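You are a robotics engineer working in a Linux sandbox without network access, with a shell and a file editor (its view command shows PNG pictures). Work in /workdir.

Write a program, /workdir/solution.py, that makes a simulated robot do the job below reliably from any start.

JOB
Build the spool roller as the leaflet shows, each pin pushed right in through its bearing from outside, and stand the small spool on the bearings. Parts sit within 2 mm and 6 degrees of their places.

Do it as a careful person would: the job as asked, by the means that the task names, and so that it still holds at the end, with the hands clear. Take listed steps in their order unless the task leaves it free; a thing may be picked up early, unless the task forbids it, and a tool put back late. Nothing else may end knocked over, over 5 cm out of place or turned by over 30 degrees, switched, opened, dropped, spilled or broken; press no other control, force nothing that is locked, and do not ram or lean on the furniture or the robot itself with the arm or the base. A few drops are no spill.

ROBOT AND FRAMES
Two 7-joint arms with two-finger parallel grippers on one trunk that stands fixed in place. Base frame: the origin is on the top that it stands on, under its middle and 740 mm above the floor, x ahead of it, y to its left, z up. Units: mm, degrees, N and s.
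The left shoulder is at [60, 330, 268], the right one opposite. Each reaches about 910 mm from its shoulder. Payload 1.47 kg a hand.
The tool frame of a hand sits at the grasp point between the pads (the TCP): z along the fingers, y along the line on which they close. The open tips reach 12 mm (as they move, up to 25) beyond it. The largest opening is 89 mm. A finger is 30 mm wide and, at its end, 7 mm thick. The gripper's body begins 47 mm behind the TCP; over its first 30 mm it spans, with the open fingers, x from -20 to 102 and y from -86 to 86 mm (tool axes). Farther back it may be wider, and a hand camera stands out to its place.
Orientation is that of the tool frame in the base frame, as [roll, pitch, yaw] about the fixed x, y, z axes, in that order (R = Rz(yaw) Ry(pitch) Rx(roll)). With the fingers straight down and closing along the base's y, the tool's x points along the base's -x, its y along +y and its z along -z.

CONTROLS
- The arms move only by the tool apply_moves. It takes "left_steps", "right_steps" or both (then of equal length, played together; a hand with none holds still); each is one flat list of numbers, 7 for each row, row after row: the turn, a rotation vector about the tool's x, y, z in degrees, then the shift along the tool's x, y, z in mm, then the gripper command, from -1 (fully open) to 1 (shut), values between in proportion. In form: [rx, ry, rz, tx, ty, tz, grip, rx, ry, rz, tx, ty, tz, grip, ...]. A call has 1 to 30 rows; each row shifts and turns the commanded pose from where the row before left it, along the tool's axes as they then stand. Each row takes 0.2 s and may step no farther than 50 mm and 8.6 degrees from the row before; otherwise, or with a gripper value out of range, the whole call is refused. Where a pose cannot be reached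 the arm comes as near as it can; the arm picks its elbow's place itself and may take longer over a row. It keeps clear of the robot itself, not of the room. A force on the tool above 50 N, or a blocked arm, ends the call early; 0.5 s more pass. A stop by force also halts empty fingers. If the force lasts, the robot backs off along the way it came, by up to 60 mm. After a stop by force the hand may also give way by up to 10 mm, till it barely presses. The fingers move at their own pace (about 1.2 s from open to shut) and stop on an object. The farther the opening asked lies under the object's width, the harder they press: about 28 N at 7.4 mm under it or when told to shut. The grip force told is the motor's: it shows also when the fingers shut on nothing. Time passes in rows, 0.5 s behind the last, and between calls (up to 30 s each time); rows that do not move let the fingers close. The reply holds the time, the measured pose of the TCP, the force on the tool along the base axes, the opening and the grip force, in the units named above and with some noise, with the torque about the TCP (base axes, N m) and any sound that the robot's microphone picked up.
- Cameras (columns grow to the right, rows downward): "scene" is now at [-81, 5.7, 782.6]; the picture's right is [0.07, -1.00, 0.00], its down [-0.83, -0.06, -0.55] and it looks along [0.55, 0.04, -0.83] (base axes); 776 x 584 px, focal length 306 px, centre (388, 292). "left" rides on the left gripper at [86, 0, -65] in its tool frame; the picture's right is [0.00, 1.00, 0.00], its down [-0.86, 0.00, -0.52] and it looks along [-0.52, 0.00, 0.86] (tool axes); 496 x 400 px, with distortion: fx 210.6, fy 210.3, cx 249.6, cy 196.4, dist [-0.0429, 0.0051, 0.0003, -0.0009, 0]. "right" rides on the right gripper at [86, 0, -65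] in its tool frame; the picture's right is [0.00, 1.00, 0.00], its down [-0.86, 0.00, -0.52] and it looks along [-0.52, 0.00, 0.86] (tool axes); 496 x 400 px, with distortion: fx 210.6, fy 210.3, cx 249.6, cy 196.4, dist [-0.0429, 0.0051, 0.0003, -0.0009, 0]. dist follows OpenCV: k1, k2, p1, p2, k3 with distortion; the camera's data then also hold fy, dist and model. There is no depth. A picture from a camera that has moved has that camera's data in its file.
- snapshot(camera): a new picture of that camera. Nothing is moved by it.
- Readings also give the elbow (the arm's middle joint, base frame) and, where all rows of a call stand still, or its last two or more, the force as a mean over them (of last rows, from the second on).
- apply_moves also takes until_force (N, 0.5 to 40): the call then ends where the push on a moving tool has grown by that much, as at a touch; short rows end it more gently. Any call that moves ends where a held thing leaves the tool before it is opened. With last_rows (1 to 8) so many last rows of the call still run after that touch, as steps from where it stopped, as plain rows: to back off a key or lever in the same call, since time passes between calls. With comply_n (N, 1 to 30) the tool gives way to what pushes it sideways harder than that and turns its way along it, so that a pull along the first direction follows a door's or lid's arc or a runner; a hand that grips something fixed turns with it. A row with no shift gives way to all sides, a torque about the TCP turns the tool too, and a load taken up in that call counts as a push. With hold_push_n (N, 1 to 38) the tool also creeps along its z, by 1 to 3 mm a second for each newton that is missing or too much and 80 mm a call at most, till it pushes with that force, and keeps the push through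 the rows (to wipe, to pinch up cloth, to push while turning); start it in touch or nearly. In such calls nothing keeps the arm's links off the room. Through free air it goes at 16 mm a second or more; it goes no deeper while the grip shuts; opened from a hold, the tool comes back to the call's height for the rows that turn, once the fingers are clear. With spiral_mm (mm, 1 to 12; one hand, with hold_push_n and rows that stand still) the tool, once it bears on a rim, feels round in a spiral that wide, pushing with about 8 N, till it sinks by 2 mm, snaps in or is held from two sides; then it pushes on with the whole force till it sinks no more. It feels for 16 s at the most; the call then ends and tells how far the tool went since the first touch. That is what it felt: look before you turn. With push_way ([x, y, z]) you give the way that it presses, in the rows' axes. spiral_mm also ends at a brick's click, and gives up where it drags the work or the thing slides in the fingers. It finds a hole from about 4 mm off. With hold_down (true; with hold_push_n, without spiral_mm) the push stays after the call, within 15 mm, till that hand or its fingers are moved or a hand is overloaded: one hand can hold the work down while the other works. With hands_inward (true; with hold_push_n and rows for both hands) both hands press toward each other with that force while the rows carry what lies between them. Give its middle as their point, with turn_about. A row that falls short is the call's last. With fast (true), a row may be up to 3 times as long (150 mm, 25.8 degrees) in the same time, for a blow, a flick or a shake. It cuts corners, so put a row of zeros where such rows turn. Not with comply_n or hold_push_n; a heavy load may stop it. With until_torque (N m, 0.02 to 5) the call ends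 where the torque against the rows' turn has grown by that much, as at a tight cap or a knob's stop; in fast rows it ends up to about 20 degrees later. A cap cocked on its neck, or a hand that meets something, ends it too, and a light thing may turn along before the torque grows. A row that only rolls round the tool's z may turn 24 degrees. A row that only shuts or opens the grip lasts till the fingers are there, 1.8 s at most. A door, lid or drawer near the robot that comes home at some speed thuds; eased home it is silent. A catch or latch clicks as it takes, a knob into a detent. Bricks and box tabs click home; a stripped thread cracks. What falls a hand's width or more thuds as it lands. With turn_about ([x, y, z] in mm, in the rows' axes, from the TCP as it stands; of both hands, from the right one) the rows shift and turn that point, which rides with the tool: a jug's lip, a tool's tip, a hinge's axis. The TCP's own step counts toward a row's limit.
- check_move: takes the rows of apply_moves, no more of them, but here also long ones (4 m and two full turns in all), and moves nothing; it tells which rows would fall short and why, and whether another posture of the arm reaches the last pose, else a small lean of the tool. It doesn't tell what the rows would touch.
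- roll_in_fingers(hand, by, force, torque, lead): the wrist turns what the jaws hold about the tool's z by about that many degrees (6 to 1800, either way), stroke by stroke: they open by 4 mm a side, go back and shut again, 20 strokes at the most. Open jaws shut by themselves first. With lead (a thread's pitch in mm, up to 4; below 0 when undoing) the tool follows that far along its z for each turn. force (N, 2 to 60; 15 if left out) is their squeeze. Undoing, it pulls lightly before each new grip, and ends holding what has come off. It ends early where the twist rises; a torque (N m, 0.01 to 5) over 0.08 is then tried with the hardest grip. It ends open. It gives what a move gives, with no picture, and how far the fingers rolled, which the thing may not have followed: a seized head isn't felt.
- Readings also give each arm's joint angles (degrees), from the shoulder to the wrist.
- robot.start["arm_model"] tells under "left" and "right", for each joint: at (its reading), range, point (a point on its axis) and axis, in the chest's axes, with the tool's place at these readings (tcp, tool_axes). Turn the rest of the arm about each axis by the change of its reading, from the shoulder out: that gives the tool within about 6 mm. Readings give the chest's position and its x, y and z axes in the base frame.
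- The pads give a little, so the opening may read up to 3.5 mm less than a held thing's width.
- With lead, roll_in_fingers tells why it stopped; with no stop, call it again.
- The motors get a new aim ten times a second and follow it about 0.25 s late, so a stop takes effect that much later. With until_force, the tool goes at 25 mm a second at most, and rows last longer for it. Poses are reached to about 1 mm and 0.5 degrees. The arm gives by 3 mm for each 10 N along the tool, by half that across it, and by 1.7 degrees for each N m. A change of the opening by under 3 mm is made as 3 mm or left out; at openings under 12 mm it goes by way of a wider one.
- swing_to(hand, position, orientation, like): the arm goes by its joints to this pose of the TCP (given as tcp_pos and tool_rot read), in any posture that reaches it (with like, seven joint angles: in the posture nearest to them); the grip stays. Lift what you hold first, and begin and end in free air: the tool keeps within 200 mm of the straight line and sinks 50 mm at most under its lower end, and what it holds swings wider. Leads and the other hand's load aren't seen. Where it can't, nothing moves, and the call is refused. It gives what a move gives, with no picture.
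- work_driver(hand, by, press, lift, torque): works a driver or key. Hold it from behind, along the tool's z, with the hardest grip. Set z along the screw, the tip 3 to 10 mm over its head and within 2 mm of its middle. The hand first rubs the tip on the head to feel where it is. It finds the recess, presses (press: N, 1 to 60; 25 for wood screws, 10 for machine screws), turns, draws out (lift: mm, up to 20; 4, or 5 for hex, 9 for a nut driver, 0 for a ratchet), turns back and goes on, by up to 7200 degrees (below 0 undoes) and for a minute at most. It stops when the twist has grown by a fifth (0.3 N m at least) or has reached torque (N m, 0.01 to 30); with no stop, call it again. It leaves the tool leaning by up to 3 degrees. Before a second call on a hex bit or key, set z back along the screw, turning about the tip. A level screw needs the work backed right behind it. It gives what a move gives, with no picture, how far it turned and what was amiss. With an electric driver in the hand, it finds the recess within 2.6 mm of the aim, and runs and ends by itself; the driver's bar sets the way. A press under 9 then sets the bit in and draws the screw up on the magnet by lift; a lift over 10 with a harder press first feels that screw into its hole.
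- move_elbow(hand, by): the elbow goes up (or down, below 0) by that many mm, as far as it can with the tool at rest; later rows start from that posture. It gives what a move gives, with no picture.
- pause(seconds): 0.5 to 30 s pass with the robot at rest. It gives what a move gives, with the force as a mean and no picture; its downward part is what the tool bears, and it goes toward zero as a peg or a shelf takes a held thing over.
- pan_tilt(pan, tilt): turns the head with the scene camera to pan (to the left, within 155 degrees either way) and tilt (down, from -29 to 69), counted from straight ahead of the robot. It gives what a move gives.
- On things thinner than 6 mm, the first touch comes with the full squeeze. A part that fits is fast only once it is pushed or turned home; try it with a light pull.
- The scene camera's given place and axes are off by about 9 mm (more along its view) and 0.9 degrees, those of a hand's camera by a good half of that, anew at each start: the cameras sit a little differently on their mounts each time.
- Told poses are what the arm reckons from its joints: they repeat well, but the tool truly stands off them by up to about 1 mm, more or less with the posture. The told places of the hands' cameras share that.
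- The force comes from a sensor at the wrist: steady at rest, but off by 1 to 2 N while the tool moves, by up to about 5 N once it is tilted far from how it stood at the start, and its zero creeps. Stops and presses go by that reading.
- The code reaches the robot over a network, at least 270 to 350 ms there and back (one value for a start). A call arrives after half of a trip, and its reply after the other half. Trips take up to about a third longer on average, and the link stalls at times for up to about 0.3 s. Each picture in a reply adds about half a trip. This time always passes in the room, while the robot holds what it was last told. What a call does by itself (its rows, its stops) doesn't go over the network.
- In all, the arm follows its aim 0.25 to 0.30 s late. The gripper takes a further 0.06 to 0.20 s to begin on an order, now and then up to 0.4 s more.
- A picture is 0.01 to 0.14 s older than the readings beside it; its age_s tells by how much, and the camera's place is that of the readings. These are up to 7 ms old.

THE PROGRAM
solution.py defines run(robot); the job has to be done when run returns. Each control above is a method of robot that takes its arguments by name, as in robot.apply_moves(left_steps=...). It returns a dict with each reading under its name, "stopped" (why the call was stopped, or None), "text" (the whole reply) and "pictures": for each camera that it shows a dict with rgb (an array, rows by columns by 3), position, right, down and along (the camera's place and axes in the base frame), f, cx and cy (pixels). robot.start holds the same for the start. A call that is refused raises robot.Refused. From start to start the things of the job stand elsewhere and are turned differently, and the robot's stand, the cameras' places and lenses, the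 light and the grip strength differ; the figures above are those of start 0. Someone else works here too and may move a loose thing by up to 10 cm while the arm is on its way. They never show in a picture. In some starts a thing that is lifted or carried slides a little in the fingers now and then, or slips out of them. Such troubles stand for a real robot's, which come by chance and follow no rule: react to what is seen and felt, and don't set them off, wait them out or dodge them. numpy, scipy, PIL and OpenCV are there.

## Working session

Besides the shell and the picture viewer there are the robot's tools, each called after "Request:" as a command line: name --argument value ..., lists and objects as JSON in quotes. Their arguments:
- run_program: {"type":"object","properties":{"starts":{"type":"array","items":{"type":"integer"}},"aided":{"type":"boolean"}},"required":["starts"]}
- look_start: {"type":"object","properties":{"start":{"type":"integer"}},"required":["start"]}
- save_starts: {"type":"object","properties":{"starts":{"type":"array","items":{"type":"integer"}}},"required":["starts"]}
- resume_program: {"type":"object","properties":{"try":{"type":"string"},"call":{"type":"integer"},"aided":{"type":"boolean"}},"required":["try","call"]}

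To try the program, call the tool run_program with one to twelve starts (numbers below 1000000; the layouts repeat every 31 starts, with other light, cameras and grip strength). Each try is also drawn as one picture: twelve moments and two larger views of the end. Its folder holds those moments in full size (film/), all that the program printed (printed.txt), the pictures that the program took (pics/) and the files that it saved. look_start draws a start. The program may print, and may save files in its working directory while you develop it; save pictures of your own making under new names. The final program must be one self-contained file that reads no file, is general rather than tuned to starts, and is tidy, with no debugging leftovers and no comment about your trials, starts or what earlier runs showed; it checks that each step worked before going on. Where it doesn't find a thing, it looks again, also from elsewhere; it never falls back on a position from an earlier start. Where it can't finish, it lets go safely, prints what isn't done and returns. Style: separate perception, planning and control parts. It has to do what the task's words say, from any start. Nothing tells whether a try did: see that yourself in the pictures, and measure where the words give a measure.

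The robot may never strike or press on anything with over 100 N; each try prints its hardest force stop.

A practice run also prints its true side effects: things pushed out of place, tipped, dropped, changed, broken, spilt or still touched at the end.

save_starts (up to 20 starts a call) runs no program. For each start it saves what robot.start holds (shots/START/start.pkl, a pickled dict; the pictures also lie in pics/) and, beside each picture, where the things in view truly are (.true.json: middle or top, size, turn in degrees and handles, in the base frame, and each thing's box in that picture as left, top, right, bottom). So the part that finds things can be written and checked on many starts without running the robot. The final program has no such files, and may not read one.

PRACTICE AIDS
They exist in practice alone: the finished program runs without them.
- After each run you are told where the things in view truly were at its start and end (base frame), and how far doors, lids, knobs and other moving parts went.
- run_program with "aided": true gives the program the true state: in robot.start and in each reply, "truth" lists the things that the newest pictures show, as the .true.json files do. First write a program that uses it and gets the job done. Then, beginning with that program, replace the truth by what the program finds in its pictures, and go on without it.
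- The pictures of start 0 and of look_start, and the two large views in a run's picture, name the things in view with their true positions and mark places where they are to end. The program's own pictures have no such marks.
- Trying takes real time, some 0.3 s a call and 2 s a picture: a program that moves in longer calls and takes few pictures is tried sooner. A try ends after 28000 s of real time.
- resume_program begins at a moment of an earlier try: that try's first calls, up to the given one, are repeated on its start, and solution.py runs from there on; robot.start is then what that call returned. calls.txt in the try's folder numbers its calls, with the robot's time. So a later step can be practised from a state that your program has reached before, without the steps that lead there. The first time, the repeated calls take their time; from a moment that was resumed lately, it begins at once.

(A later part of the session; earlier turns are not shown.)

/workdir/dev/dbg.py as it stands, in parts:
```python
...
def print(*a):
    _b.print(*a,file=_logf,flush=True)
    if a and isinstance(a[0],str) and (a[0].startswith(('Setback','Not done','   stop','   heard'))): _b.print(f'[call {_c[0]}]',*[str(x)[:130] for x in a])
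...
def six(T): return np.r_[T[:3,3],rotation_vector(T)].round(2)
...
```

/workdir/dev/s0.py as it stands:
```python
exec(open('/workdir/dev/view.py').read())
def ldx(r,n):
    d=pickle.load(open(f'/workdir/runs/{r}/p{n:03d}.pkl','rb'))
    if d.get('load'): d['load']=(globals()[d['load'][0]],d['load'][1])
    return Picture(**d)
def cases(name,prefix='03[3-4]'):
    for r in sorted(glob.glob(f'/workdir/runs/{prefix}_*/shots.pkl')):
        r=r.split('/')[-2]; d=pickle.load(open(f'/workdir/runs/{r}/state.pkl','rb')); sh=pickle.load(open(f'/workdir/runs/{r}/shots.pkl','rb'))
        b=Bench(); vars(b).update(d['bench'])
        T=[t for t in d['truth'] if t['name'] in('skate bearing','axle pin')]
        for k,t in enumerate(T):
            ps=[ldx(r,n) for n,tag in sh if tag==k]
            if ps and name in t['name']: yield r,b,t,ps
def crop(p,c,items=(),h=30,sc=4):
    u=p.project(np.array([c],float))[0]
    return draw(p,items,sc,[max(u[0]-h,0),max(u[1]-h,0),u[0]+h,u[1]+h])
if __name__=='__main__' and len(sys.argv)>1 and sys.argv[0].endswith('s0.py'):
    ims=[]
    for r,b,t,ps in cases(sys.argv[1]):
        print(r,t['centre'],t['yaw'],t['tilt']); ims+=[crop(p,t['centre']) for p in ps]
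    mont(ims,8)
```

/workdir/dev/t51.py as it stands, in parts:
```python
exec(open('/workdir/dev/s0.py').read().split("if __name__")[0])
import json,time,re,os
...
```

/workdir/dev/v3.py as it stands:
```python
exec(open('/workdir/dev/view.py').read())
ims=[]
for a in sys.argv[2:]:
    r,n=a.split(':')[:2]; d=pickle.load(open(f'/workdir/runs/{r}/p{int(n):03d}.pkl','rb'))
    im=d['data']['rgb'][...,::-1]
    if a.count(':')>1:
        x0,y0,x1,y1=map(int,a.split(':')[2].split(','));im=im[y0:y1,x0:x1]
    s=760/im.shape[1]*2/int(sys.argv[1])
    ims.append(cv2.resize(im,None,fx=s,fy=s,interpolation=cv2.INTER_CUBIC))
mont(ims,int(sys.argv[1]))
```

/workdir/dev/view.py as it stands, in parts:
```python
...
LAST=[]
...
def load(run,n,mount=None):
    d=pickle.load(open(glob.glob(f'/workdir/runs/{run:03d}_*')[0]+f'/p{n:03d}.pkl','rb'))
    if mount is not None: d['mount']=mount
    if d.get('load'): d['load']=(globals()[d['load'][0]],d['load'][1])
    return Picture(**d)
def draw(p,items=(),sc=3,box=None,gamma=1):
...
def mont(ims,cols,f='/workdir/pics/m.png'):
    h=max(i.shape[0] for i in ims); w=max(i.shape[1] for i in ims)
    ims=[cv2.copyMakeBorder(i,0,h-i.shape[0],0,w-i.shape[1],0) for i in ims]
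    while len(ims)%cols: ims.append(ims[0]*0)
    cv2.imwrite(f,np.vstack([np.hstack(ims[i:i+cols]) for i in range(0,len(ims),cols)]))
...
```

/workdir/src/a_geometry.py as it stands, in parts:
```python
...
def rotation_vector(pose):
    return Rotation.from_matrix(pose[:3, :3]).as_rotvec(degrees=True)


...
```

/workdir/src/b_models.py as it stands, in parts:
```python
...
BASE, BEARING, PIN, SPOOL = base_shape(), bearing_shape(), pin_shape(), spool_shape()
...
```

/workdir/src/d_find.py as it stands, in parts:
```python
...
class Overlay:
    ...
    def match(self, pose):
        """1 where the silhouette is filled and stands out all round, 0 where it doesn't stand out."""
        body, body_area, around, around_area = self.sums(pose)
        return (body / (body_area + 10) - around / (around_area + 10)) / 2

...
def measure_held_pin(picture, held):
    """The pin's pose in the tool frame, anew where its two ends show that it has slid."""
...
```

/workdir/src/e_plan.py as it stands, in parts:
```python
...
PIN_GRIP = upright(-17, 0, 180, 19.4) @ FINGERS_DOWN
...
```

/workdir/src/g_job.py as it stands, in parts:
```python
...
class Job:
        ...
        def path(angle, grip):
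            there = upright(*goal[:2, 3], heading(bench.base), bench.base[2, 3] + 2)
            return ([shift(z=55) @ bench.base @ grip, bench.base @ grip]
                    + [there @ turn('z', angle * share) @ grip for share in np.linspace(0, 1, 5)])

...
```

View /workdir/pics/m.png

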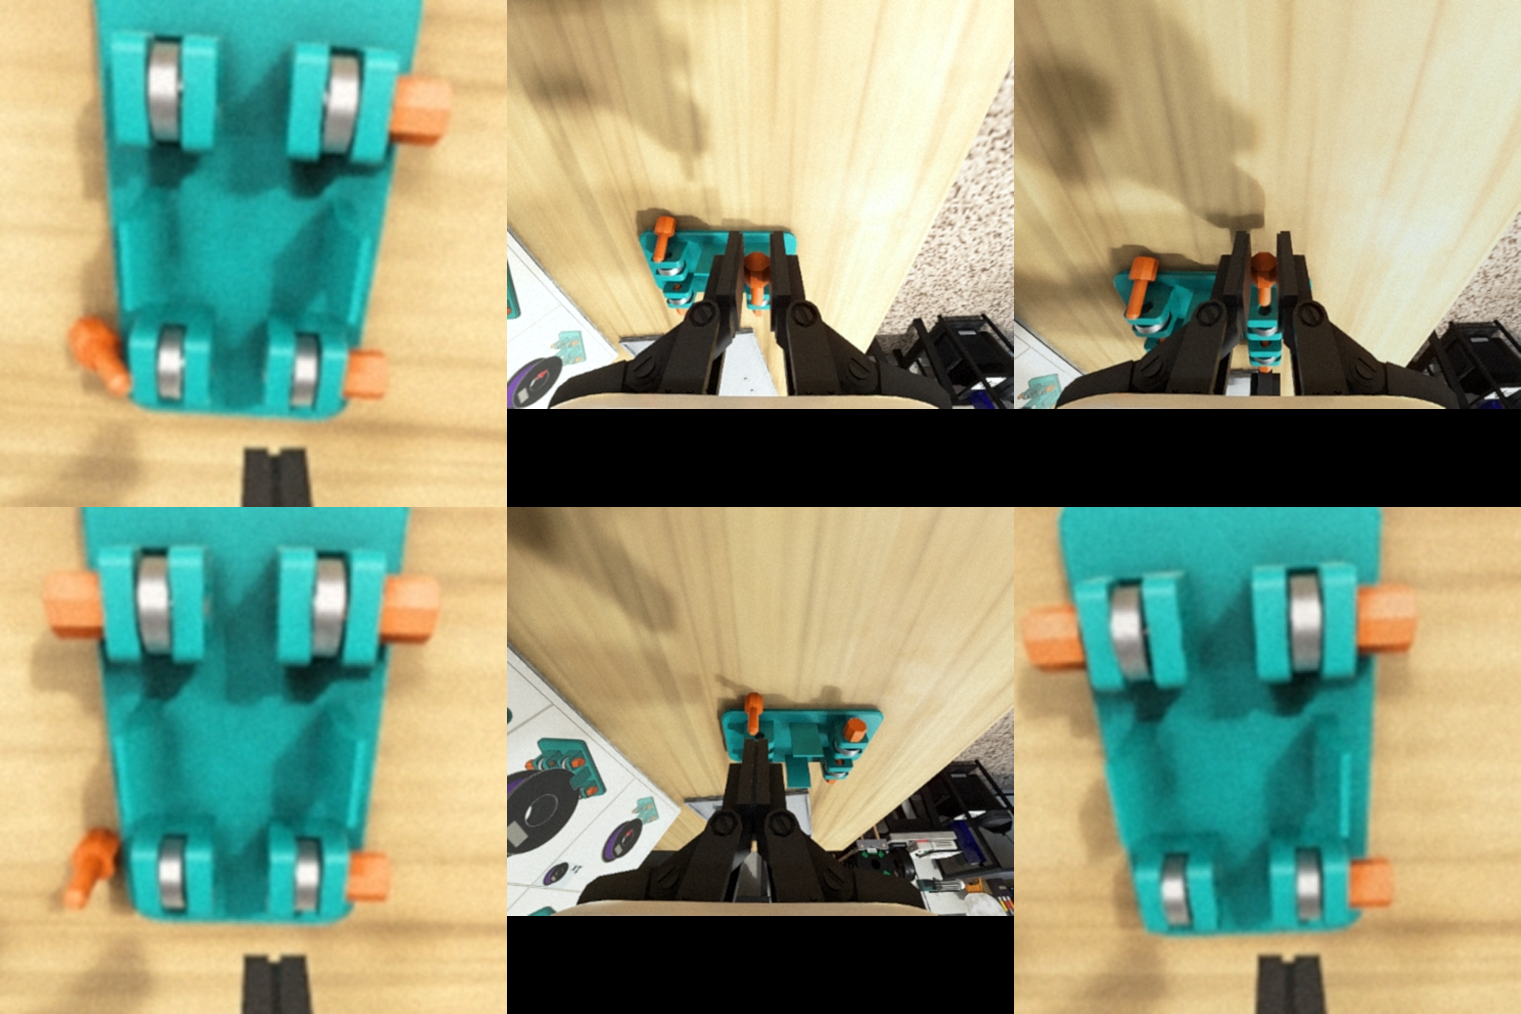

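```bash
cd /workdir && python dev/v3.py 3 051_start2:56:190,190,310,330 051_start2:57:190,190,310,330 051_start2:58:190,190,310,330 051_start2:59:190,190,310,330 051_start2:63:190,190,310,330 051_start2:64:190,190,310,330; cat src/b_models.py; grep -h "held pin" runs/0[345]*/log.txt | sed 's/  */ /g' | awk '{print $NF}' | sort -n | uniq -c | awk '$2<-2 || $2>2' | tr '\n' ';'; grep -h "held pin" runs/0[345]*/log.txt | wc -l
```

```text
# ======================================================================================
# Part models
# ======================================================================================
# Roller base: origin on the table under its middle, x along its length, y along the pins.
FORK_X, SLOT_Y, FORK_FACE_Y = 40.0, 21.0, 33.0
PLATE_TOP, AXLE_Z, CHEEK_TOP, TAB_TOP = 9.0, 26.0, 33.8, 44.0
FORKS = list(itertools.product((-1, 1), (-1, 1)))
# Bearing: origin in its middle, y along its axis.
BEARING_RADIUS, BEARING_WIDTH, BEARING_REST_Z = 11.0, 7.0, 21.0
# Pin: origin on its axis where head and shaft meet, x toward the tip.
HEAD_LENGTH, HEAD_WIDTH, SHAFT_LENGTH, SHAFT_WIDTH, PIN_REST_Z = 14.0, 15.0, 24.0, 7.6, 11.5
# Spool: origin in its middle, y along its axis.
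SPOOL_RADIUS, SPOOL_WIDTH, SPOOL_REST_Z = 70.0, 46.0, 75.5
SPOOL_SEATED_Z = AXLE_Z + np.sqrt((SPOOL_RADIUS + BEARING_RADIUS) ** 2 - FORK_X ** 2)
# Parts tray: origin on the table under its middle, x along the rows, y toward the bearings' pockets.
TRAY_FLOOR, TRAY_RIM = 4.0, 9.0
POCKETS = [shift(x, 50, BEARING_REST_Z) for x in (84, 28, -28, -84)]
RESTS = [upright(x, -40, 90 * np.sign(x), PIN_REST_Z) for x in (84, 28, -28, -84)]
# Gripper, in the tool frame.
FULL_OPENING, FINGER_HALF_WIDTH, PAD_REACH = 89.0, 15.0, 23.5
CAMERA_MOUNT = frame((86, 0, -65), Rotation.from_euler('xyz', (-31.15, 0, 90), degrees=True).as_matrix())


def base_shape():
    plate = [point for k, (sx, sy) in enumerate(((1, 1), (-1, 1), (-1, -1), (1, -1)))
             for point in arc(sx * 62.8, sy * 30.8, 12.2, 90 * k, 90 * k + 90, 6)]
    shape = Shape().prism(plate, 2, 6.2, 7.0, 'b')
    cheek = ([(27.2, 7), (52.85, 7)] + arc(48.85, CHEEK_TOP - 4, 4, 0, 90, 5)
             + arc(31.2, CHEEK_TOP - 4, 4, 90, 180, 5))
    for sx, sy in FORKS:
        mirror = (sx, sy, 1)
        shape.prism(cheek, 1, 9, 17, mirror=mirror).prism(cheek, 1, 25.1, 32.9, mirror=mirror)
        shape.prism(rectangle((27.2, 52.85), (7, 22.9)), 1, 16.5, 25.6, 's', mirror)
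    tab = [(24.6, 7), (31.05, 7), (31.05, TAB_TOP), (28.8, TAB_TOP), (24.6, 36.2)]
    for sy in (-1, 1):
        shape.prism(tab, 0, -12, 12, mirror=(1, sy, 1))
    return shape


def bearing_shape():
    shape = Shape().prism(circle(0, 0, BEARING_RADIUS, 32), 1, -BEARING_WIDTH / 2, BEARING_WIDTH / 2)
    for side, seal_rim in itertools.product((-1, 1), (6.0, 9.6)):
        shape.mark(ring(circle(0, 0, seal_rim, 24), 1, side * BEARING_WIDTH / 2), (0, side, 0))
    return shape


def pocketed_bearing_shape():
    shape = bearing_shape()
    for side in (-1, 1):
        shape.box((-13, 13), (side * 4, side * 7), (TRAY_FLOOR - BEARING_REST_Z, -3.3), 'b')
        shape.box((side * 11.5, side * 14.5), (-4, 4), (TRAY_FLOOR - BEARING_REST_Z, -3.3), 'b')
    return shape


def pin_shape():
    shaft = circle(0, 0, SHAFT_WIDTH / 2, 24)
    shape = Shape().prism(circle(0, 0, 8.0, 8, 22.5), 0, 0.2 - HEAD_LENGTH, 0)
    shape.prism(shaft, 0, -0.5, SHAFT_LENGTH - 2.35, 'bs')
    return shape.loft(ring(shaft, 0, SHAFT_LENGTH - 2.35), ring(circle(0, 0, 2, 24), 0, SHAFT_LENGTH), 'bs')


def spool_shape():
    shape = Shape().prism(circle(0, 0, 58.4, 48), 1, -18.7, 18.7)
    for side in (-1, 1):
        shape.prism(circle(0, 0, SPOOL_RADIUS, 60), 1, side * 19, side * SPOOL_WIDTH / 2)
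    return shape


def tray_shape():
    shape = Shape().box((-130, 130), (-100, 100), (0, TRAY_FLOOR), '')
    for side in (-1, 1):
        shape.box((-130, 130), (side * 96, side * 100), (0, TRAY_RIM), 'ab')
        shape.box((side * 126, side * 130), (-100, 100), (0, TRAY_RIM), 'ab')
    return shape.mark(ring(rectangle((-125.8, 125.8), (-95.8, 95.8)), 2, TRAY_FLOOR), (0, 0, 1))


def leaflet_shape():
    shape = Shape().prism([(-96.5, 0), (-92, 0), (55, 263), (52, 265)], 0, -210, 210)
    shape.box((-210, 210), (-94, 96.5), (0, 2), 'b')
    for x in (-140, 140):
        shape.prism([(-93, 0), (96, 0), (15, 235)], 0, x - 1, x + 1, '')
    return shape


def tip_reach(opening):
    """How far the finger tips reach beyond the TCP; they swing on links as they open."""
    return -31.3 + float(np.sqrt(54.85 ** 2 - (opening / 2 - 8.9) ** 2))


def finger_shape(opening):
    inner, tip, shape = opening / 2 + 0.2, tip_reach(opening), Shape()
    for side in (-1, 1):
        shape.box((-14.75, 14.75), (side * inner, side * (inner + 7)), (tip - 32, tip), 'bs')
        shape.box((-7.8, 7.8), (side * (inner + 6), side * (inner + 13.6)), (tip - 32, tip - 10.4), 'bs')
    return shape


def gripper_screen(opening, margin):
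    """All of the gripper that stands in its own camera's view, grown by a margin."""
    inner, tip, shape = opening / 2 - margin, tip_reach(opening) + margin, Shape()
    for side in (-1, 1):
        shape.box((-15 - margin, 15 + margin), (side * inner, side * (inner + 7 + 2 * margin)), (-60, tip))
        shape.box((-8 - margin, 8 + margin), (side * inner, side * (inner + 14 + 2 * margin)), (-60, tip - 10))
    links = [(side * (inner + out), z) for side, order in ((1, 1), (-1, -1))
             for out, z in ((20, tip - 38), (50, -44), (50, -62))[::order]]
    return shape.prism(links, 0, -16, 16).box((-40, 40), (-52, 52), (-62, -43))


BASE, BEARING, PIN, SPOOL = base_shape(), bearing_shape(), pin_shape(), spool_shape()
TRAY, LEAFLET, POCKETED_BEARING = tray_shape(), leaflet_shape(), pocketed_bearing_shape()


def spool_stance(tilt):
    """The spool on the table at the origin, with its axis that far off the vertical."""
    pose = turn('x', 90 - tilt)
    return shift(z=-SPOOL.lowest(pose)) @ pose


def stands(spool):
    return abs(spool[2, 1]) < 0.1


def bearing_seat(fork):
    """A bearing's place in a fork, in the base's frame."""
    return shift(fork[0] * FORK_X, fork[1] * SLOT_Y, AXLE_Z)


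def pin_seat(fork):
    """A pin's place in a fork, in the base's frame."""
    return upright(fork[0] * FORK_X, fork[1] * FORK_FACE_Y, -90 * fork[1], AXLE_Z)


      1 -9.45;      1 -8.10;      1 -4.00;      1 -3.63;      1 -0.97];      1 -0.87];      1 -0.74];      1 -0.64];      1 -0.61];      1 -0.51];      1 -0.48];      2 -0.47];      1 -0.34];      1 -0.32];      1 -0.31];      1 -0.28];      1 -0.26];      1 -0.22];      1 -0.18];      2 -0.15];      1 -0.14];      1 -0.12];      1 -0.07];      1 -0.06];      2 -0.05];      1 -0.03];      3 -0.02];     14 ];285
```

View /workdir/pics/m.png

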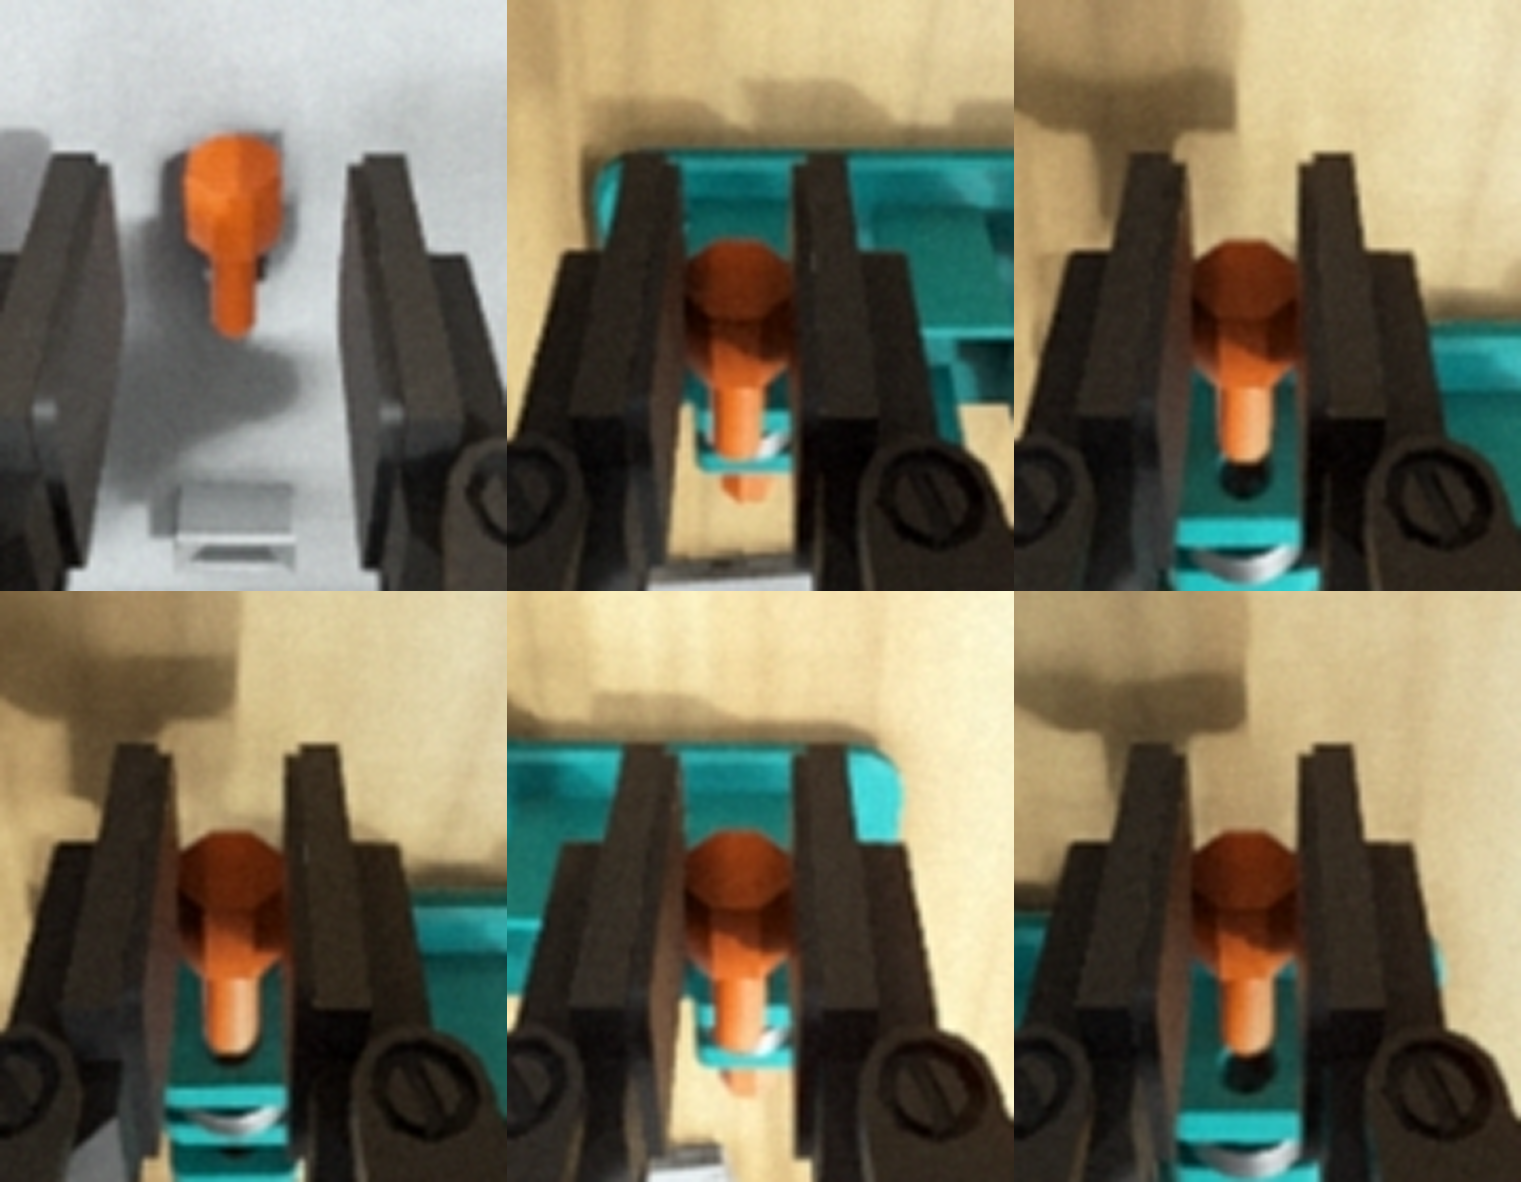

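```bash
cd /workdir && cat > dev/h1.py <<'E'
exec(open('/workdir/dev/s0.py').read())
import re,os
cases=[]
for f in sorted(glob.glob('/workdir/runs/*/log.txt')):
    r=f.split('/')[-2]
    for l in open(f):
        m=re.match(r'\s+\[p(\d+)\] held pin (.*)',l)
        if m and os.path.exists(f'/workdir/runs/{r}/p{int(m[1]):03d}.pkl'):
            cases.append((r,int(m[1]),re.sub(' +',' ',m[2])))
print(len(cases))
out=[]
for r,n,l in cases:
    try: p=ldx(r,n)
    except Exception as e: continue
    held=inv(PIN_GRIP)
    new=measure_held_pin(p,held)
    mis,slide,tip=LAST[1:]
    out.append((r,n,mis,slide[2,3],rotation_vector(slide)[1],tip))
    if abs(tip)>1.5 or abs(rotation_vector(slide)[1])>3.5 or mis>1: print(r,n,round(mis,2),six(slide),round(tip,2),'|',l[:70])
pickle.dump(out,open('/tmp/held.pkl','wb'))
a=np.array([o[2:] for o in out]); print(len(a),np.percentile(a,[1,5,50,95,99],axis=0))
E
python dev/h1.py
```

```text
285
030_start12 49 0.13 [0.  0.  2.5 0.  2.  0. ] 1.66 | 0.70 [ 3.53 0.24 -0.22 -0. -4.17 -0.47]
030_start9 49 0.12 [ 0.    0.   -3.75  0.    9.    0.  ] -7.5 | 0.78 [ 0.73 -0.54 -0.62 -0. 4.58 0.1 ]
030_start9 50 0.12 [ 0.    0.   -3.75  0.    9.    0.  ] -7.5 | 0.74 [ 0.65 -0.53 -0.52 0. 4.47 0.15]
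030_start9 51 0.05 [ 0.   0.  -3.5  0.   8.   0. ] -6.84 | 0.77 [ 0.77 -0.53 -0.63 -0. 4.03 0.2 ]
030_start9 52 0.05 [ 0.   0.  -3.5  0.   8.   0. ] -6.84 | 0.75 [ 0.84 -0.51 -0.69 -0. 3.97 0.25]
030_start9 53 0.05 [ 0.   0.  -3.5  0.   8.   0. ] -6.84 | 0.76 [ 0.82 -0.53 -0.65 -0. 4.01 0.19]
030_start9 56 0.08 [ 0.   0.  -7.   0.  11.5  0. ] -11.78 | 0.68 [-1.28 -0.53 -1.39 0. 3.12 -0.15]
030_start9 57 0.08 [ 0.   0.  -7.   0.  11.5  0. ] -11.78 | 0.70 [-1.42 -0.54 -1.23 0. 2.97 -0.1 ]
030_start9 58 0.08 [ 0.   0.  -7.   0.  11.5  0. ] -11.78 | 0.70 [-1.27 -0.54 -1.41 0. 3.04 -0.15]
030_start9 59 0.08 [ 0.   0.  -7.   0.  11.5  0. ] -11.78 | 0.73 [-1.77 -0.52 -0.69 -0. 2.31 -0.12]
030_start9 60 0.08 [ 0.   0.  -7.   0.  11.5  0. ] -11.78 | 0.71 [-1.07 -0.54 -1.69 -0. 3.31 -0.06]
030_start9 63 0.1 [  0.    0.  -10.    0.   14.5   0. ] -16.01 | 0.50 [ 0.06 -0.17 0.79 0. 3.94 0. ]
030_start9 64 0.51 [  0.    0.  -10.    0.   15.5   0. ] -16.41 | 0.52 [-0.13 -0.23 0.66 0. 3.32 -0.1 ]
030_start9 65 0.51 [  0.    0.  -10.    0.   15.5   0. ] -16.41 | 0.49 [-0.12 -0.23 0.33 0. 5.44 0.1 ]
030_start9 66 0.51 [  0.    0.  -10.    0.   15.5   0. ] -16.41 | 0.52 [-0.52 -0.14 0.81 0. 4.14 -0.14]
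030_start9 67 0.62 [  0.   0. -10.   0.  16.   0.] -16.62 | 0.53 [-0.48 -0.17 0.46 0. 5.61 0.03]
030_start9 70 0.93 [  0.   0. -10.   0.  17.   0.] -17.02 | 0.43 [-0.19 -0.16 -0.45 -0. 6.27 -0.02]
030_start9 71 0.62 [  0.   0. -10.   0.  16.   0.] -16.62 | 0.48 [-0.31 -0.19 0.35 -0. 4.46 0.02]
030_start9 72 1.03 [  0.    0.  -10.    0.   17.5   0. ] -17.22 | 0.47 [-0.23 -0.22 -0.36 -0. 6.41 -0.03]
030_start9 73 0.09 [ 0.    0.   -9.75  0.   13.    0.  ] -15.15 | 0.49 [ 0.38 -0.21 1.09 0. 1.65 0.24]
030_start9 74 0.09 [ 0.    0.   -9.75  0.   13.    0.  ] -15.15 | 0.49 [ 0.03 -0.16 0.94 0. 3.69 0.14]
030_start9 77 0.22 [  0.   0. -10.   0.  14.   0.] -15.81 | 0.51 [ 0.12 -0.23 0.85 0. 3.61 0.09]
030_start9 78 0.22 [  0.   0. -10.   0.  14.   0.] -15.81 | 0.55 [-0.11 -0.21 0.62 0. 4.53 0.06]
030_start9 79 0.51 [  0.    0.  -10.    0.   15.5   0. ] -16.41 | 0.48 [-0.05 -0.2 0.31 0. 4.39 -0.02]
030_start9 80 0.22 [  0.   0. -10.   0.  14.   0.] -15.81 | 0.48 [-0.36 -0.23 0.83 -0. 4.25 -0.07]
030_start9 81 0.51 [  0.    0.  -10.    0.   15.5   0. ] -16.41 | 0.49 [-0.41 -0.23 0.56 -0. 4.69 0. ]
035_start23 91 0.07 [ 0.    0.   -7.75  0.   -5.    0.  ] -5.66 | 0.15 [0. 0. 0.75 0. 1.5 0. ] 0.12
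037_start46 41 0.15 [ 0.    0.   -5.25  0.   -5.    0.  ] -3.16 | 0.08 [0. 0. 1. 0. 2. 0.] 0.16
037_start55 68 0.11 [ 0.    0.    1.75  0.   -0.5   0.  ] 1.96 | 0.18 [ 0. 0. 1.5 0. -1. 0. ] 1.92
037_start55 73 0.11 [ 0.    0.    1.75  0.   -0.5   0.  ] 1.96 | 0.18 [ 0. 0. 1.5 0. -1. 0. ] 1.92
037_start55 78 0.11 [ 0.    0.    1.75  0.   -0.5   0.  ] 1.96 | 0.16 [ 0. 0. 1. 0. -1. 0.] 1.42
039_start35 54 0.12 [ 0.    0.   -1.75  0.    1.    0.  ] -2.17 | 0.06 [ 0. 0. -0.75 0. 1. 0. ] -1.17
039_start40 46 0.08 [ 0.   0.  -4.   0.  -4.5  0. ] -2.12 | 0.16 [0. 0. 1.25 0. 1.5 0. ] 0.62
039_start61 72 0.1 [ 0.    0.   -5.75  0.   -6.    0.  ] -3.24 | 0.18 [0. 0. 0.25 0. 0. 0. ] 0.25
039_start86 71 0.13 [0.  0.  2.  0.  0.5 0. ] 1.79 | 0.07 [ 0. 0. 0.5 0. -0.5 0. ] 0.71
041_start33 39 0.06 [0.  0.  3.  0.  2.5 0. ] 1.95 | 0.13 [0. 0. 3.25 0. 3. 0. ] 1.99
043_start0 48 0.16 [0.  0.  2.  0.  0.5 0. ] 1.79 | 0.17 [0. 0. 1. 0. 0.5 0. ] 0.79
044_start1 49 0.17 [ 0.   0.  -1.5  0.   1.5  0. ] -2.13 | 0.16 [0. 0. 0. 0. 1. 0.] -0.42
044_start1 59 0.11 [ 0.   0.  -5.5  0.  -6.   0. ] -2.99 | 0.21 [0. 0. 0.5 0. 0. 0. ] 0.50
044_start1 72 0.18 [ 0.    0.   -1.75  0.    1.5   0.  ] -2.38 | 0.14 [0. 0. 1.25 0. 2. 0. ] 0.41
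044_start10 57 0.14 [ 0.   0.  -5.5  0.  -5.5  0. ] -3.2 | 0.17 [ 0. 0. -0.25 0. 0.5 0. ] -0.46
044_start13 51 0.14 [ 0.    0.   -6.25  0.   -5.5   0.  ] -3.95 | 0.14 [0. 0. 0.5 0. 0.5 0. ] 0.29
044_start4 82 0.16 [0. 0. 2. 0. 1. 0.] 1.58 | 0.18 [0. 0. 1.75 0. 1. 0. ] 1.33
044_start4 87 0.88 [ 0.   0.   1.   0.  24.5  0. ] -8.95 | 0.74 [ 0. 0. 0.5 0. 24.5 0. ] -9.45
051_start16 33 0.1 [ 0.    0.   -1.75  0.    5.    0.  ] -3.84 | 0.06 [ 0. 0. -1.75 0. 4.5 0. ] -3.63
051_start16 34 0.1 [ 0.    0.   -1.75  0.    5.    0.  ] -3.84 | 0.04 [0. 0. 0. 0. 0. 0.] 0.00
051_start2 58 0.16 [ 0.   0.  -0.5  0.   8.5  0. ] -4.05 | 0.14 [ 0. 0. -0.25 0. 9. 0. ] -4.00
051_start2 59 0.08 [ 0.   0.  -1.5  0.  15.   0. ] -7.71 | 0.06 [ 0. 0. -2.5 0. 13.5 0. ] -8.10
051_start25 75 0.15 [ 0.    0.   -4.25  0.   -4.5   0.  ] -2.37 | 0.15 [0. 0. 1. 0. 1.5 0. ] 0.37
051_start4 60 0.08 [0.   0.   4.75 0.   5.   0.  ] 2.66 | 0.09 [0. 0. 1.25 0. 2. 0. ] 0.41
285 [[  0.03 -10.    -5.5  -16.62]
 [  0.05  -9.35  -0.9  -14.48]
 [  0.11   0.75   1.     0.33]
 [  0.22   1.75  13.8    1.29]
 [  0.66   2.54  16.16   1.96]]
```

```bash
cd /workdir && cat > dev/h2.py <<'E'
exec(open('/workdir/dev/s0.py').read())
ims=[]
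for a in sys.argv[1:]:
    r,n=a.split(':'); p=ldx(r,int(n)); held=p.load[1] if hasattr(p,'load') and p.load else inv(PIN_GRIP)
    new=measure_held_pin(p,held)
    ims.append(draw(p,[(PIN,p.tool@held),(PIN,p.tool@new)],6,[220,215,280,325])); ims.append(draw(p,[],6,[220,215,280,325]))
    print(a,LAST[1],six(LAST[2]))
mont(ims,6)
E
python dev/h2.py 030_start9:49 030_start9:56 044_start4:87 051_start16:33 051_start2:58 051_start2:64; cat src/c_picture.py
```

```text
030_start9:49 0.01166000486492396 [ 0.    0.   -0.75  0.    9.    0.  ]
030_start9:56 0.1510622095414694 [ 0.   0.  -4.   0.  11.5  0. ]
044_start4:87 0.7444779983207678 [ 0.   0.   0.5  0.  24.5  0. ]
051_start16:33 0.055894167133405545 [ 0.    0.   -1.75  0.    4.5   0.  ]
051_start2:58 0.13722010397968096 [ 0.    0.   -0.25  0.    9.    0.  ]
051_start2:64 0.1516363838256736 [0.   0.   0.75 0.   2.5  0.  ]
# ======================================================================================
# Perception: pictures and model fitting
# ======================================================================================

WOOD_TINT = (0.15, 0.32)
TABLE_MIDDLE = Shape().box((150, 650), (-350, 350), (-1, 0))


def before_camera(corners, near=15.0):
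    """The corners of that part of a convex solid which lies in front of the camera."""
    if corners[:, 2].min() > near:
        return corners
    front, behind = corners[corners[:, 2] > near][:, None], corners[corners[:, 2] <= near]
    cuts = front + (behind - front) * (front[..., 2:] - near) / (front[..., 2:] - behind[:, 2:])
    return np.vstack([front[:, 0], cuts.reshape(-1, 3)])


class Picture:
    """A picture with its camera's pose; of a hand camera also with the tool's pose and opening."""

    def __init__(self, data, tool=None, opening=None, mount=None, load=None):
        self.rgb, self.tool, self.opening, self.load = data['rgb'], tool, opening, load
        self.smooth = cv2.GaussianBlur(self.rgb.astype(np.float32), (0, 0), 0.6)
        self.size = np.array(self.rgb.shape[1::-1])
        self.focal = np.array([data['f'], data.get('fy', data['f'])])
        self.centre = np.array([data['cx'], data['cy']]) - 0.5
        self.lens = np.array(data.get('dist', np.zeros(5)), float)
        if tool is None:
            self.pose = frame(data['position'], np.array([data['right'], data['down'], data['along']]).T)
        else:
            self.pose = tool @ mount

    def pixels(self, points):
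        """Where points given in the camera's frame show."""
        x, y = np.moveaxis(points[..., :2] / np.maximum(points[..., 2:], 1.0), -1, 0)
        k1, k2, p1, p2, k3 = self.lens
        r2 = x * x + y * y
        near = np.minimum(r2, 4.0)
        gain = 1 + near * (k1 + near * (k2 + near * k3))
        bent = np.stack([x * gain + 2 * p1 * x * y + p2 * (r2 + 2 * x * x),
                         y * gain + 2 * p2 * x * y + p1 * (r2 + 2 * y * y)], -1)
        return np.clip(bent * self.focal + self.centre, -5000, 5000)

    def project(self, points):
        return self.pixels(moved(inv(self.pose), points))

    def on_level(self, pixels, z):
        """The points at height z that show at these pixels."""
        flat = ((np.asarray(pixels, float) - self.centre) / self.focal).reshape(-1, 1, 2)
        flat = cv2.undistortPoints(flat, np.eye(3), self.lens).reshape(-1, 2)
        rays = np.c_[flat, np.ones(len(flat))] @ self.pose[:3, :3].T
        return self.pose[:3, 3] + rays * ((z - self.pose[2, 3]) / np.minimum(rays[:, 2:], -1e-3))

    def holds(self, pixels, border=4):
        return ((pixels >= border) & (pixels < self.size - 1 - border)).all(-1)

    def sample(self, image, pixels, smooth=cv2.INTER_LINEAR):
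        return cv2.remap(image, pixels.astype(np.float32), None, smooth, borderMode=cv2.BORDER_REPLICATE)

    def silhouette(self, shape, pose):
        mask, view = np.zeros(self.rgb.shape[:2], np.uint8), inv(self.pose) @ pose
        solids = [before_camera(moved(view, solid)) for solid in shape.corners]
        corners = np.round(self.pixels(np.vstack(solids)) * 8).astype(np.int32)
        for solid in np.split(corners, np.cumsum([len(solid) for solid in solids[:-1]], dtype=int)):
            if len(solid):
                cv2.fillConvexPoly(mask, cv2.convexHull(solid), 1, shift=3)
        return mask.view(bool)

    def screens(self, margin=1.5):
        """What of the hand and its load stands in the view, as (shape, pose) pairs."""
        if self.tool is None:
            return []
        load = [] if self.load is None else [(self.load[0], self.tool @ self.load[1])]
        return [(gripper_screen(self.opening, margin), self.tool)] + load

    def free_of(self, screens=()):
        """The pixels that neither the hand nor these (shape, pose) pairs cover."""
        mask = np.ones(self.rgb.shape[:2], bool)
        for screen in self.screens() + list(screens):
            mask &= ~self.silhouette(*screen)
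        return mask

    @cached_property
    def colours(self):
        """Masks of the colours that matter, judged against the table's wood to undo a colour cast."""
        red, green, blue = np.moveaxis(np.log(self.smooth + 8), 2, 0)
        redness, yellowness, light = red - green, green - blue, self.smooth.max(2)
        wood = (redness > -0.02) & (redness < 0.34) & (yellowness > 0.18) & (yellowness < 0.6) & (light > 70)
        wood &= self.silhouette(TABLE_MIDDLE, np.eye(4))
        usual = 180
        if wood.sum() > 2000:
            redness = redness + np.clip(WOOD_TINT[0] - np.median(redness[wood]), -0.1, 0.03)
            yellowness = yellowness + np.clip(WOOD_TINT[1] - np.median(yellowness[wood]), -0.1, 0.04)
            usual = np.median(light[wood])
        glaring = (light > 215) & (redness > 0.17) & (redness > 0.7 * yellowness) | (light > 250) & (redness > 0.25)
        orange = ((redness > 0.34) | glaring) & (yellowness > 0.16) & (light > 65)
        light = light / usual
        return {'teal': (redness < -0.28) & (abs(yellowness) < 0.35),
                'orange': orange,
                'purple': (yellowness < -0.35) & (redness > 0.1) & (blue > red),
                'grey': (yellowness < 0.085) & (yellowness > -0.3) & (abs(redness) < 0.2) & (light > 0.3),
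                'cream': (yellowness >= 0.085) & (yellowness <= 0.2) & (abs(redness) < 0.2) & (light > 0.3),
                'black': (light < 0.36) & (redness > -0.25),
                'dusky': (light < 0.62) & (yellowness < 0.2) & (redness > -0.25),
                'wood': (abs(redness - 0.14) < 0.18) & (yellowness > 0.2) & (light > 0.3) & ~orange}

    @cached_property
    def brightness(self):
        return np.log(cv2.GaussianBlur(self.rgb.max(2).astype(np.float32), (0, 0), 0.4) + 15)

    @cached_property
    def orangeness(self):
        return cv2.GaussianBlur(self.colours['orange'].astype(np.float32), (0, 0), 0.8)

    def mask(self, names):
        return np.any([self.colours[name] for name in names.split()], 0)

    def find_edges(self, pixels, normals, reach):
        """Along each normal, the offset to the likeliest edge, and that edge's strength."""
        offsets = np.arange(-reach - 1, reach + 1.01, 0.5)
        lines = pixels[:, None] + offsets[None, :, None] * normals[:, None]
        along = normals[:, None, ::-1] * (-1, 1)
        profile = sum(self.sample(self.smooth, lines + k * along, cv2.INTER_CUBIC) for k in (-1, 0, 1)) / 3
        slope, offsets = norm(profile[:, 2:] - profile[:, :-2], axis=2), offsets[1:-1]
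        peak = (slope[:, 1:-1] >= slope[:, 2:]) & (slope[:, 1:-1] > slope[:, :-2])
        merit = peak * np.sqrt(slope[:, 1:-1]) * np.exp(-(offsets[1:-1] / reach) ** 2)
        rows, best = np.arange(len(pixels)), merit.argmax(1) + 1
        before, top, after = slope[rows, best - 1], slope[rows, best], slope[rows, best + 1]
        fine = 0.25 * (before - after) / np.minimum(before - 2 * top + after, -1e-6)
        return offsets[best] + fine, top * (merit.max(1) > 0)


class Sighting:
    """A shape in a picture; place gives its pose in the camera's frame from the fitted values."""

    def __init__(self, picture, shape, place, screens=(), spacing=1.0, outline_only=False):
        self.picture, self.shape, self.place = picture, shape, place
        self.screens, self.spacing, self.outline_only = screens, spacing, outline_only
        self.expected, self.support = 0, 0.0

    def match(self, values, reach):
        """Pairs the shape's visible edge points with edges of the picture."""
        picture, pose = self.picture, self.place(values)
        points, ways = self.shape.edge_points(inv(pose)[:3, 3], self.spacing, self.outline_only)
        pixels = picture.pixels(moved(pose, points))
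        normals = unit(picture.pixels(moved(pose, points + 0.1 * ways)) - pixels)[:, ::-1] * (1, -1)
        seen = picture.holds(pixels)
        for screen, screen_pose in self.screens:
            camera = inv(screen_pose) @ picture.pose
            seen &= ~screen.hides(camera[:3, 3], moved(camera @ pose, points))
        self.points, self.normals, self.expected = points[seen], normals[seen], int(seen.sum())
        self.targets, self.weights = pixels[seen], np.zeros(self.expected)
        if self.expected:
            offsets, strength = picture.find_edges(self.targets, self.normals, reach)
            self.targets = self.targets + offsets[:, None] * self.normals
            self.weights = np.minimum(strength / 20, 1) * (strength > 4)

    def misfit(self, values):
        pixels = self.picture.pixels(moved(self.place(values), self.points))
        return ((pixels - self.targets) * self.normals).sum(1)


def fit_edges(sightings, spread, reaches):
    """The values, around zero with the given spread, that lay the shapes on the pictures' edges."""
    spread = np.array(spread, float)
    free, values = np.flatnonzero(spread), np.zeros(len(spread))
    prior = 0.5 / spread[free] ** 2

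    def misfit(at):
        return np.concatenate([sighting.misfit(at) for sighting in sightings])

    for reach in reaches:
        for sighting in sightings:
            sighting.match(values, reach)
        weights, error = np.concatenate([s.weights for s in sightings]), misfit(values)
        slopes = np.stack([misfit(values + 0.01 * np.eye(len(values))[k]) - error for k in free], 1) / 0.01
        step = np.zeros(len(free))
        for _ in range(10):
            trust = weights / (1 + ((error + slopes @ step) / max(0.35, reach / 4)) ** 2) ** 1.5
            step = -np.linalg.solve(slopes.T @ (slopes * trust[:, None]) + np.diag(prior),
                                    slopes.T @ (trust * error) + prior * values[free])
        values[free] += step
    for sighting in sightings:
        on_edge = (abs(sighting.misfit(values)) < 0.8) & (sighting.weights > 0)
        sighting.support = on_edge.sum() / max(sighting.expected, 1)
    return values


def fit_pose(picture, shape, guess, spread, reaches, screens=None, spacing=1.0):
    """A shape's pose near a guess, and the share of its edges that the picture bears out."""
    start = inv(picture.pose) @ guess
    sighting = Sighting(picture, shape, lambda v: start @ twist(v),
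                        picture.screens() if screens is None else screens, spacing)
    pose = guess @ twist(fit_edges([sighting], spread, reaches))
    return pose, (sighting.support if sighting.expected >= 25 else 0.0)
```

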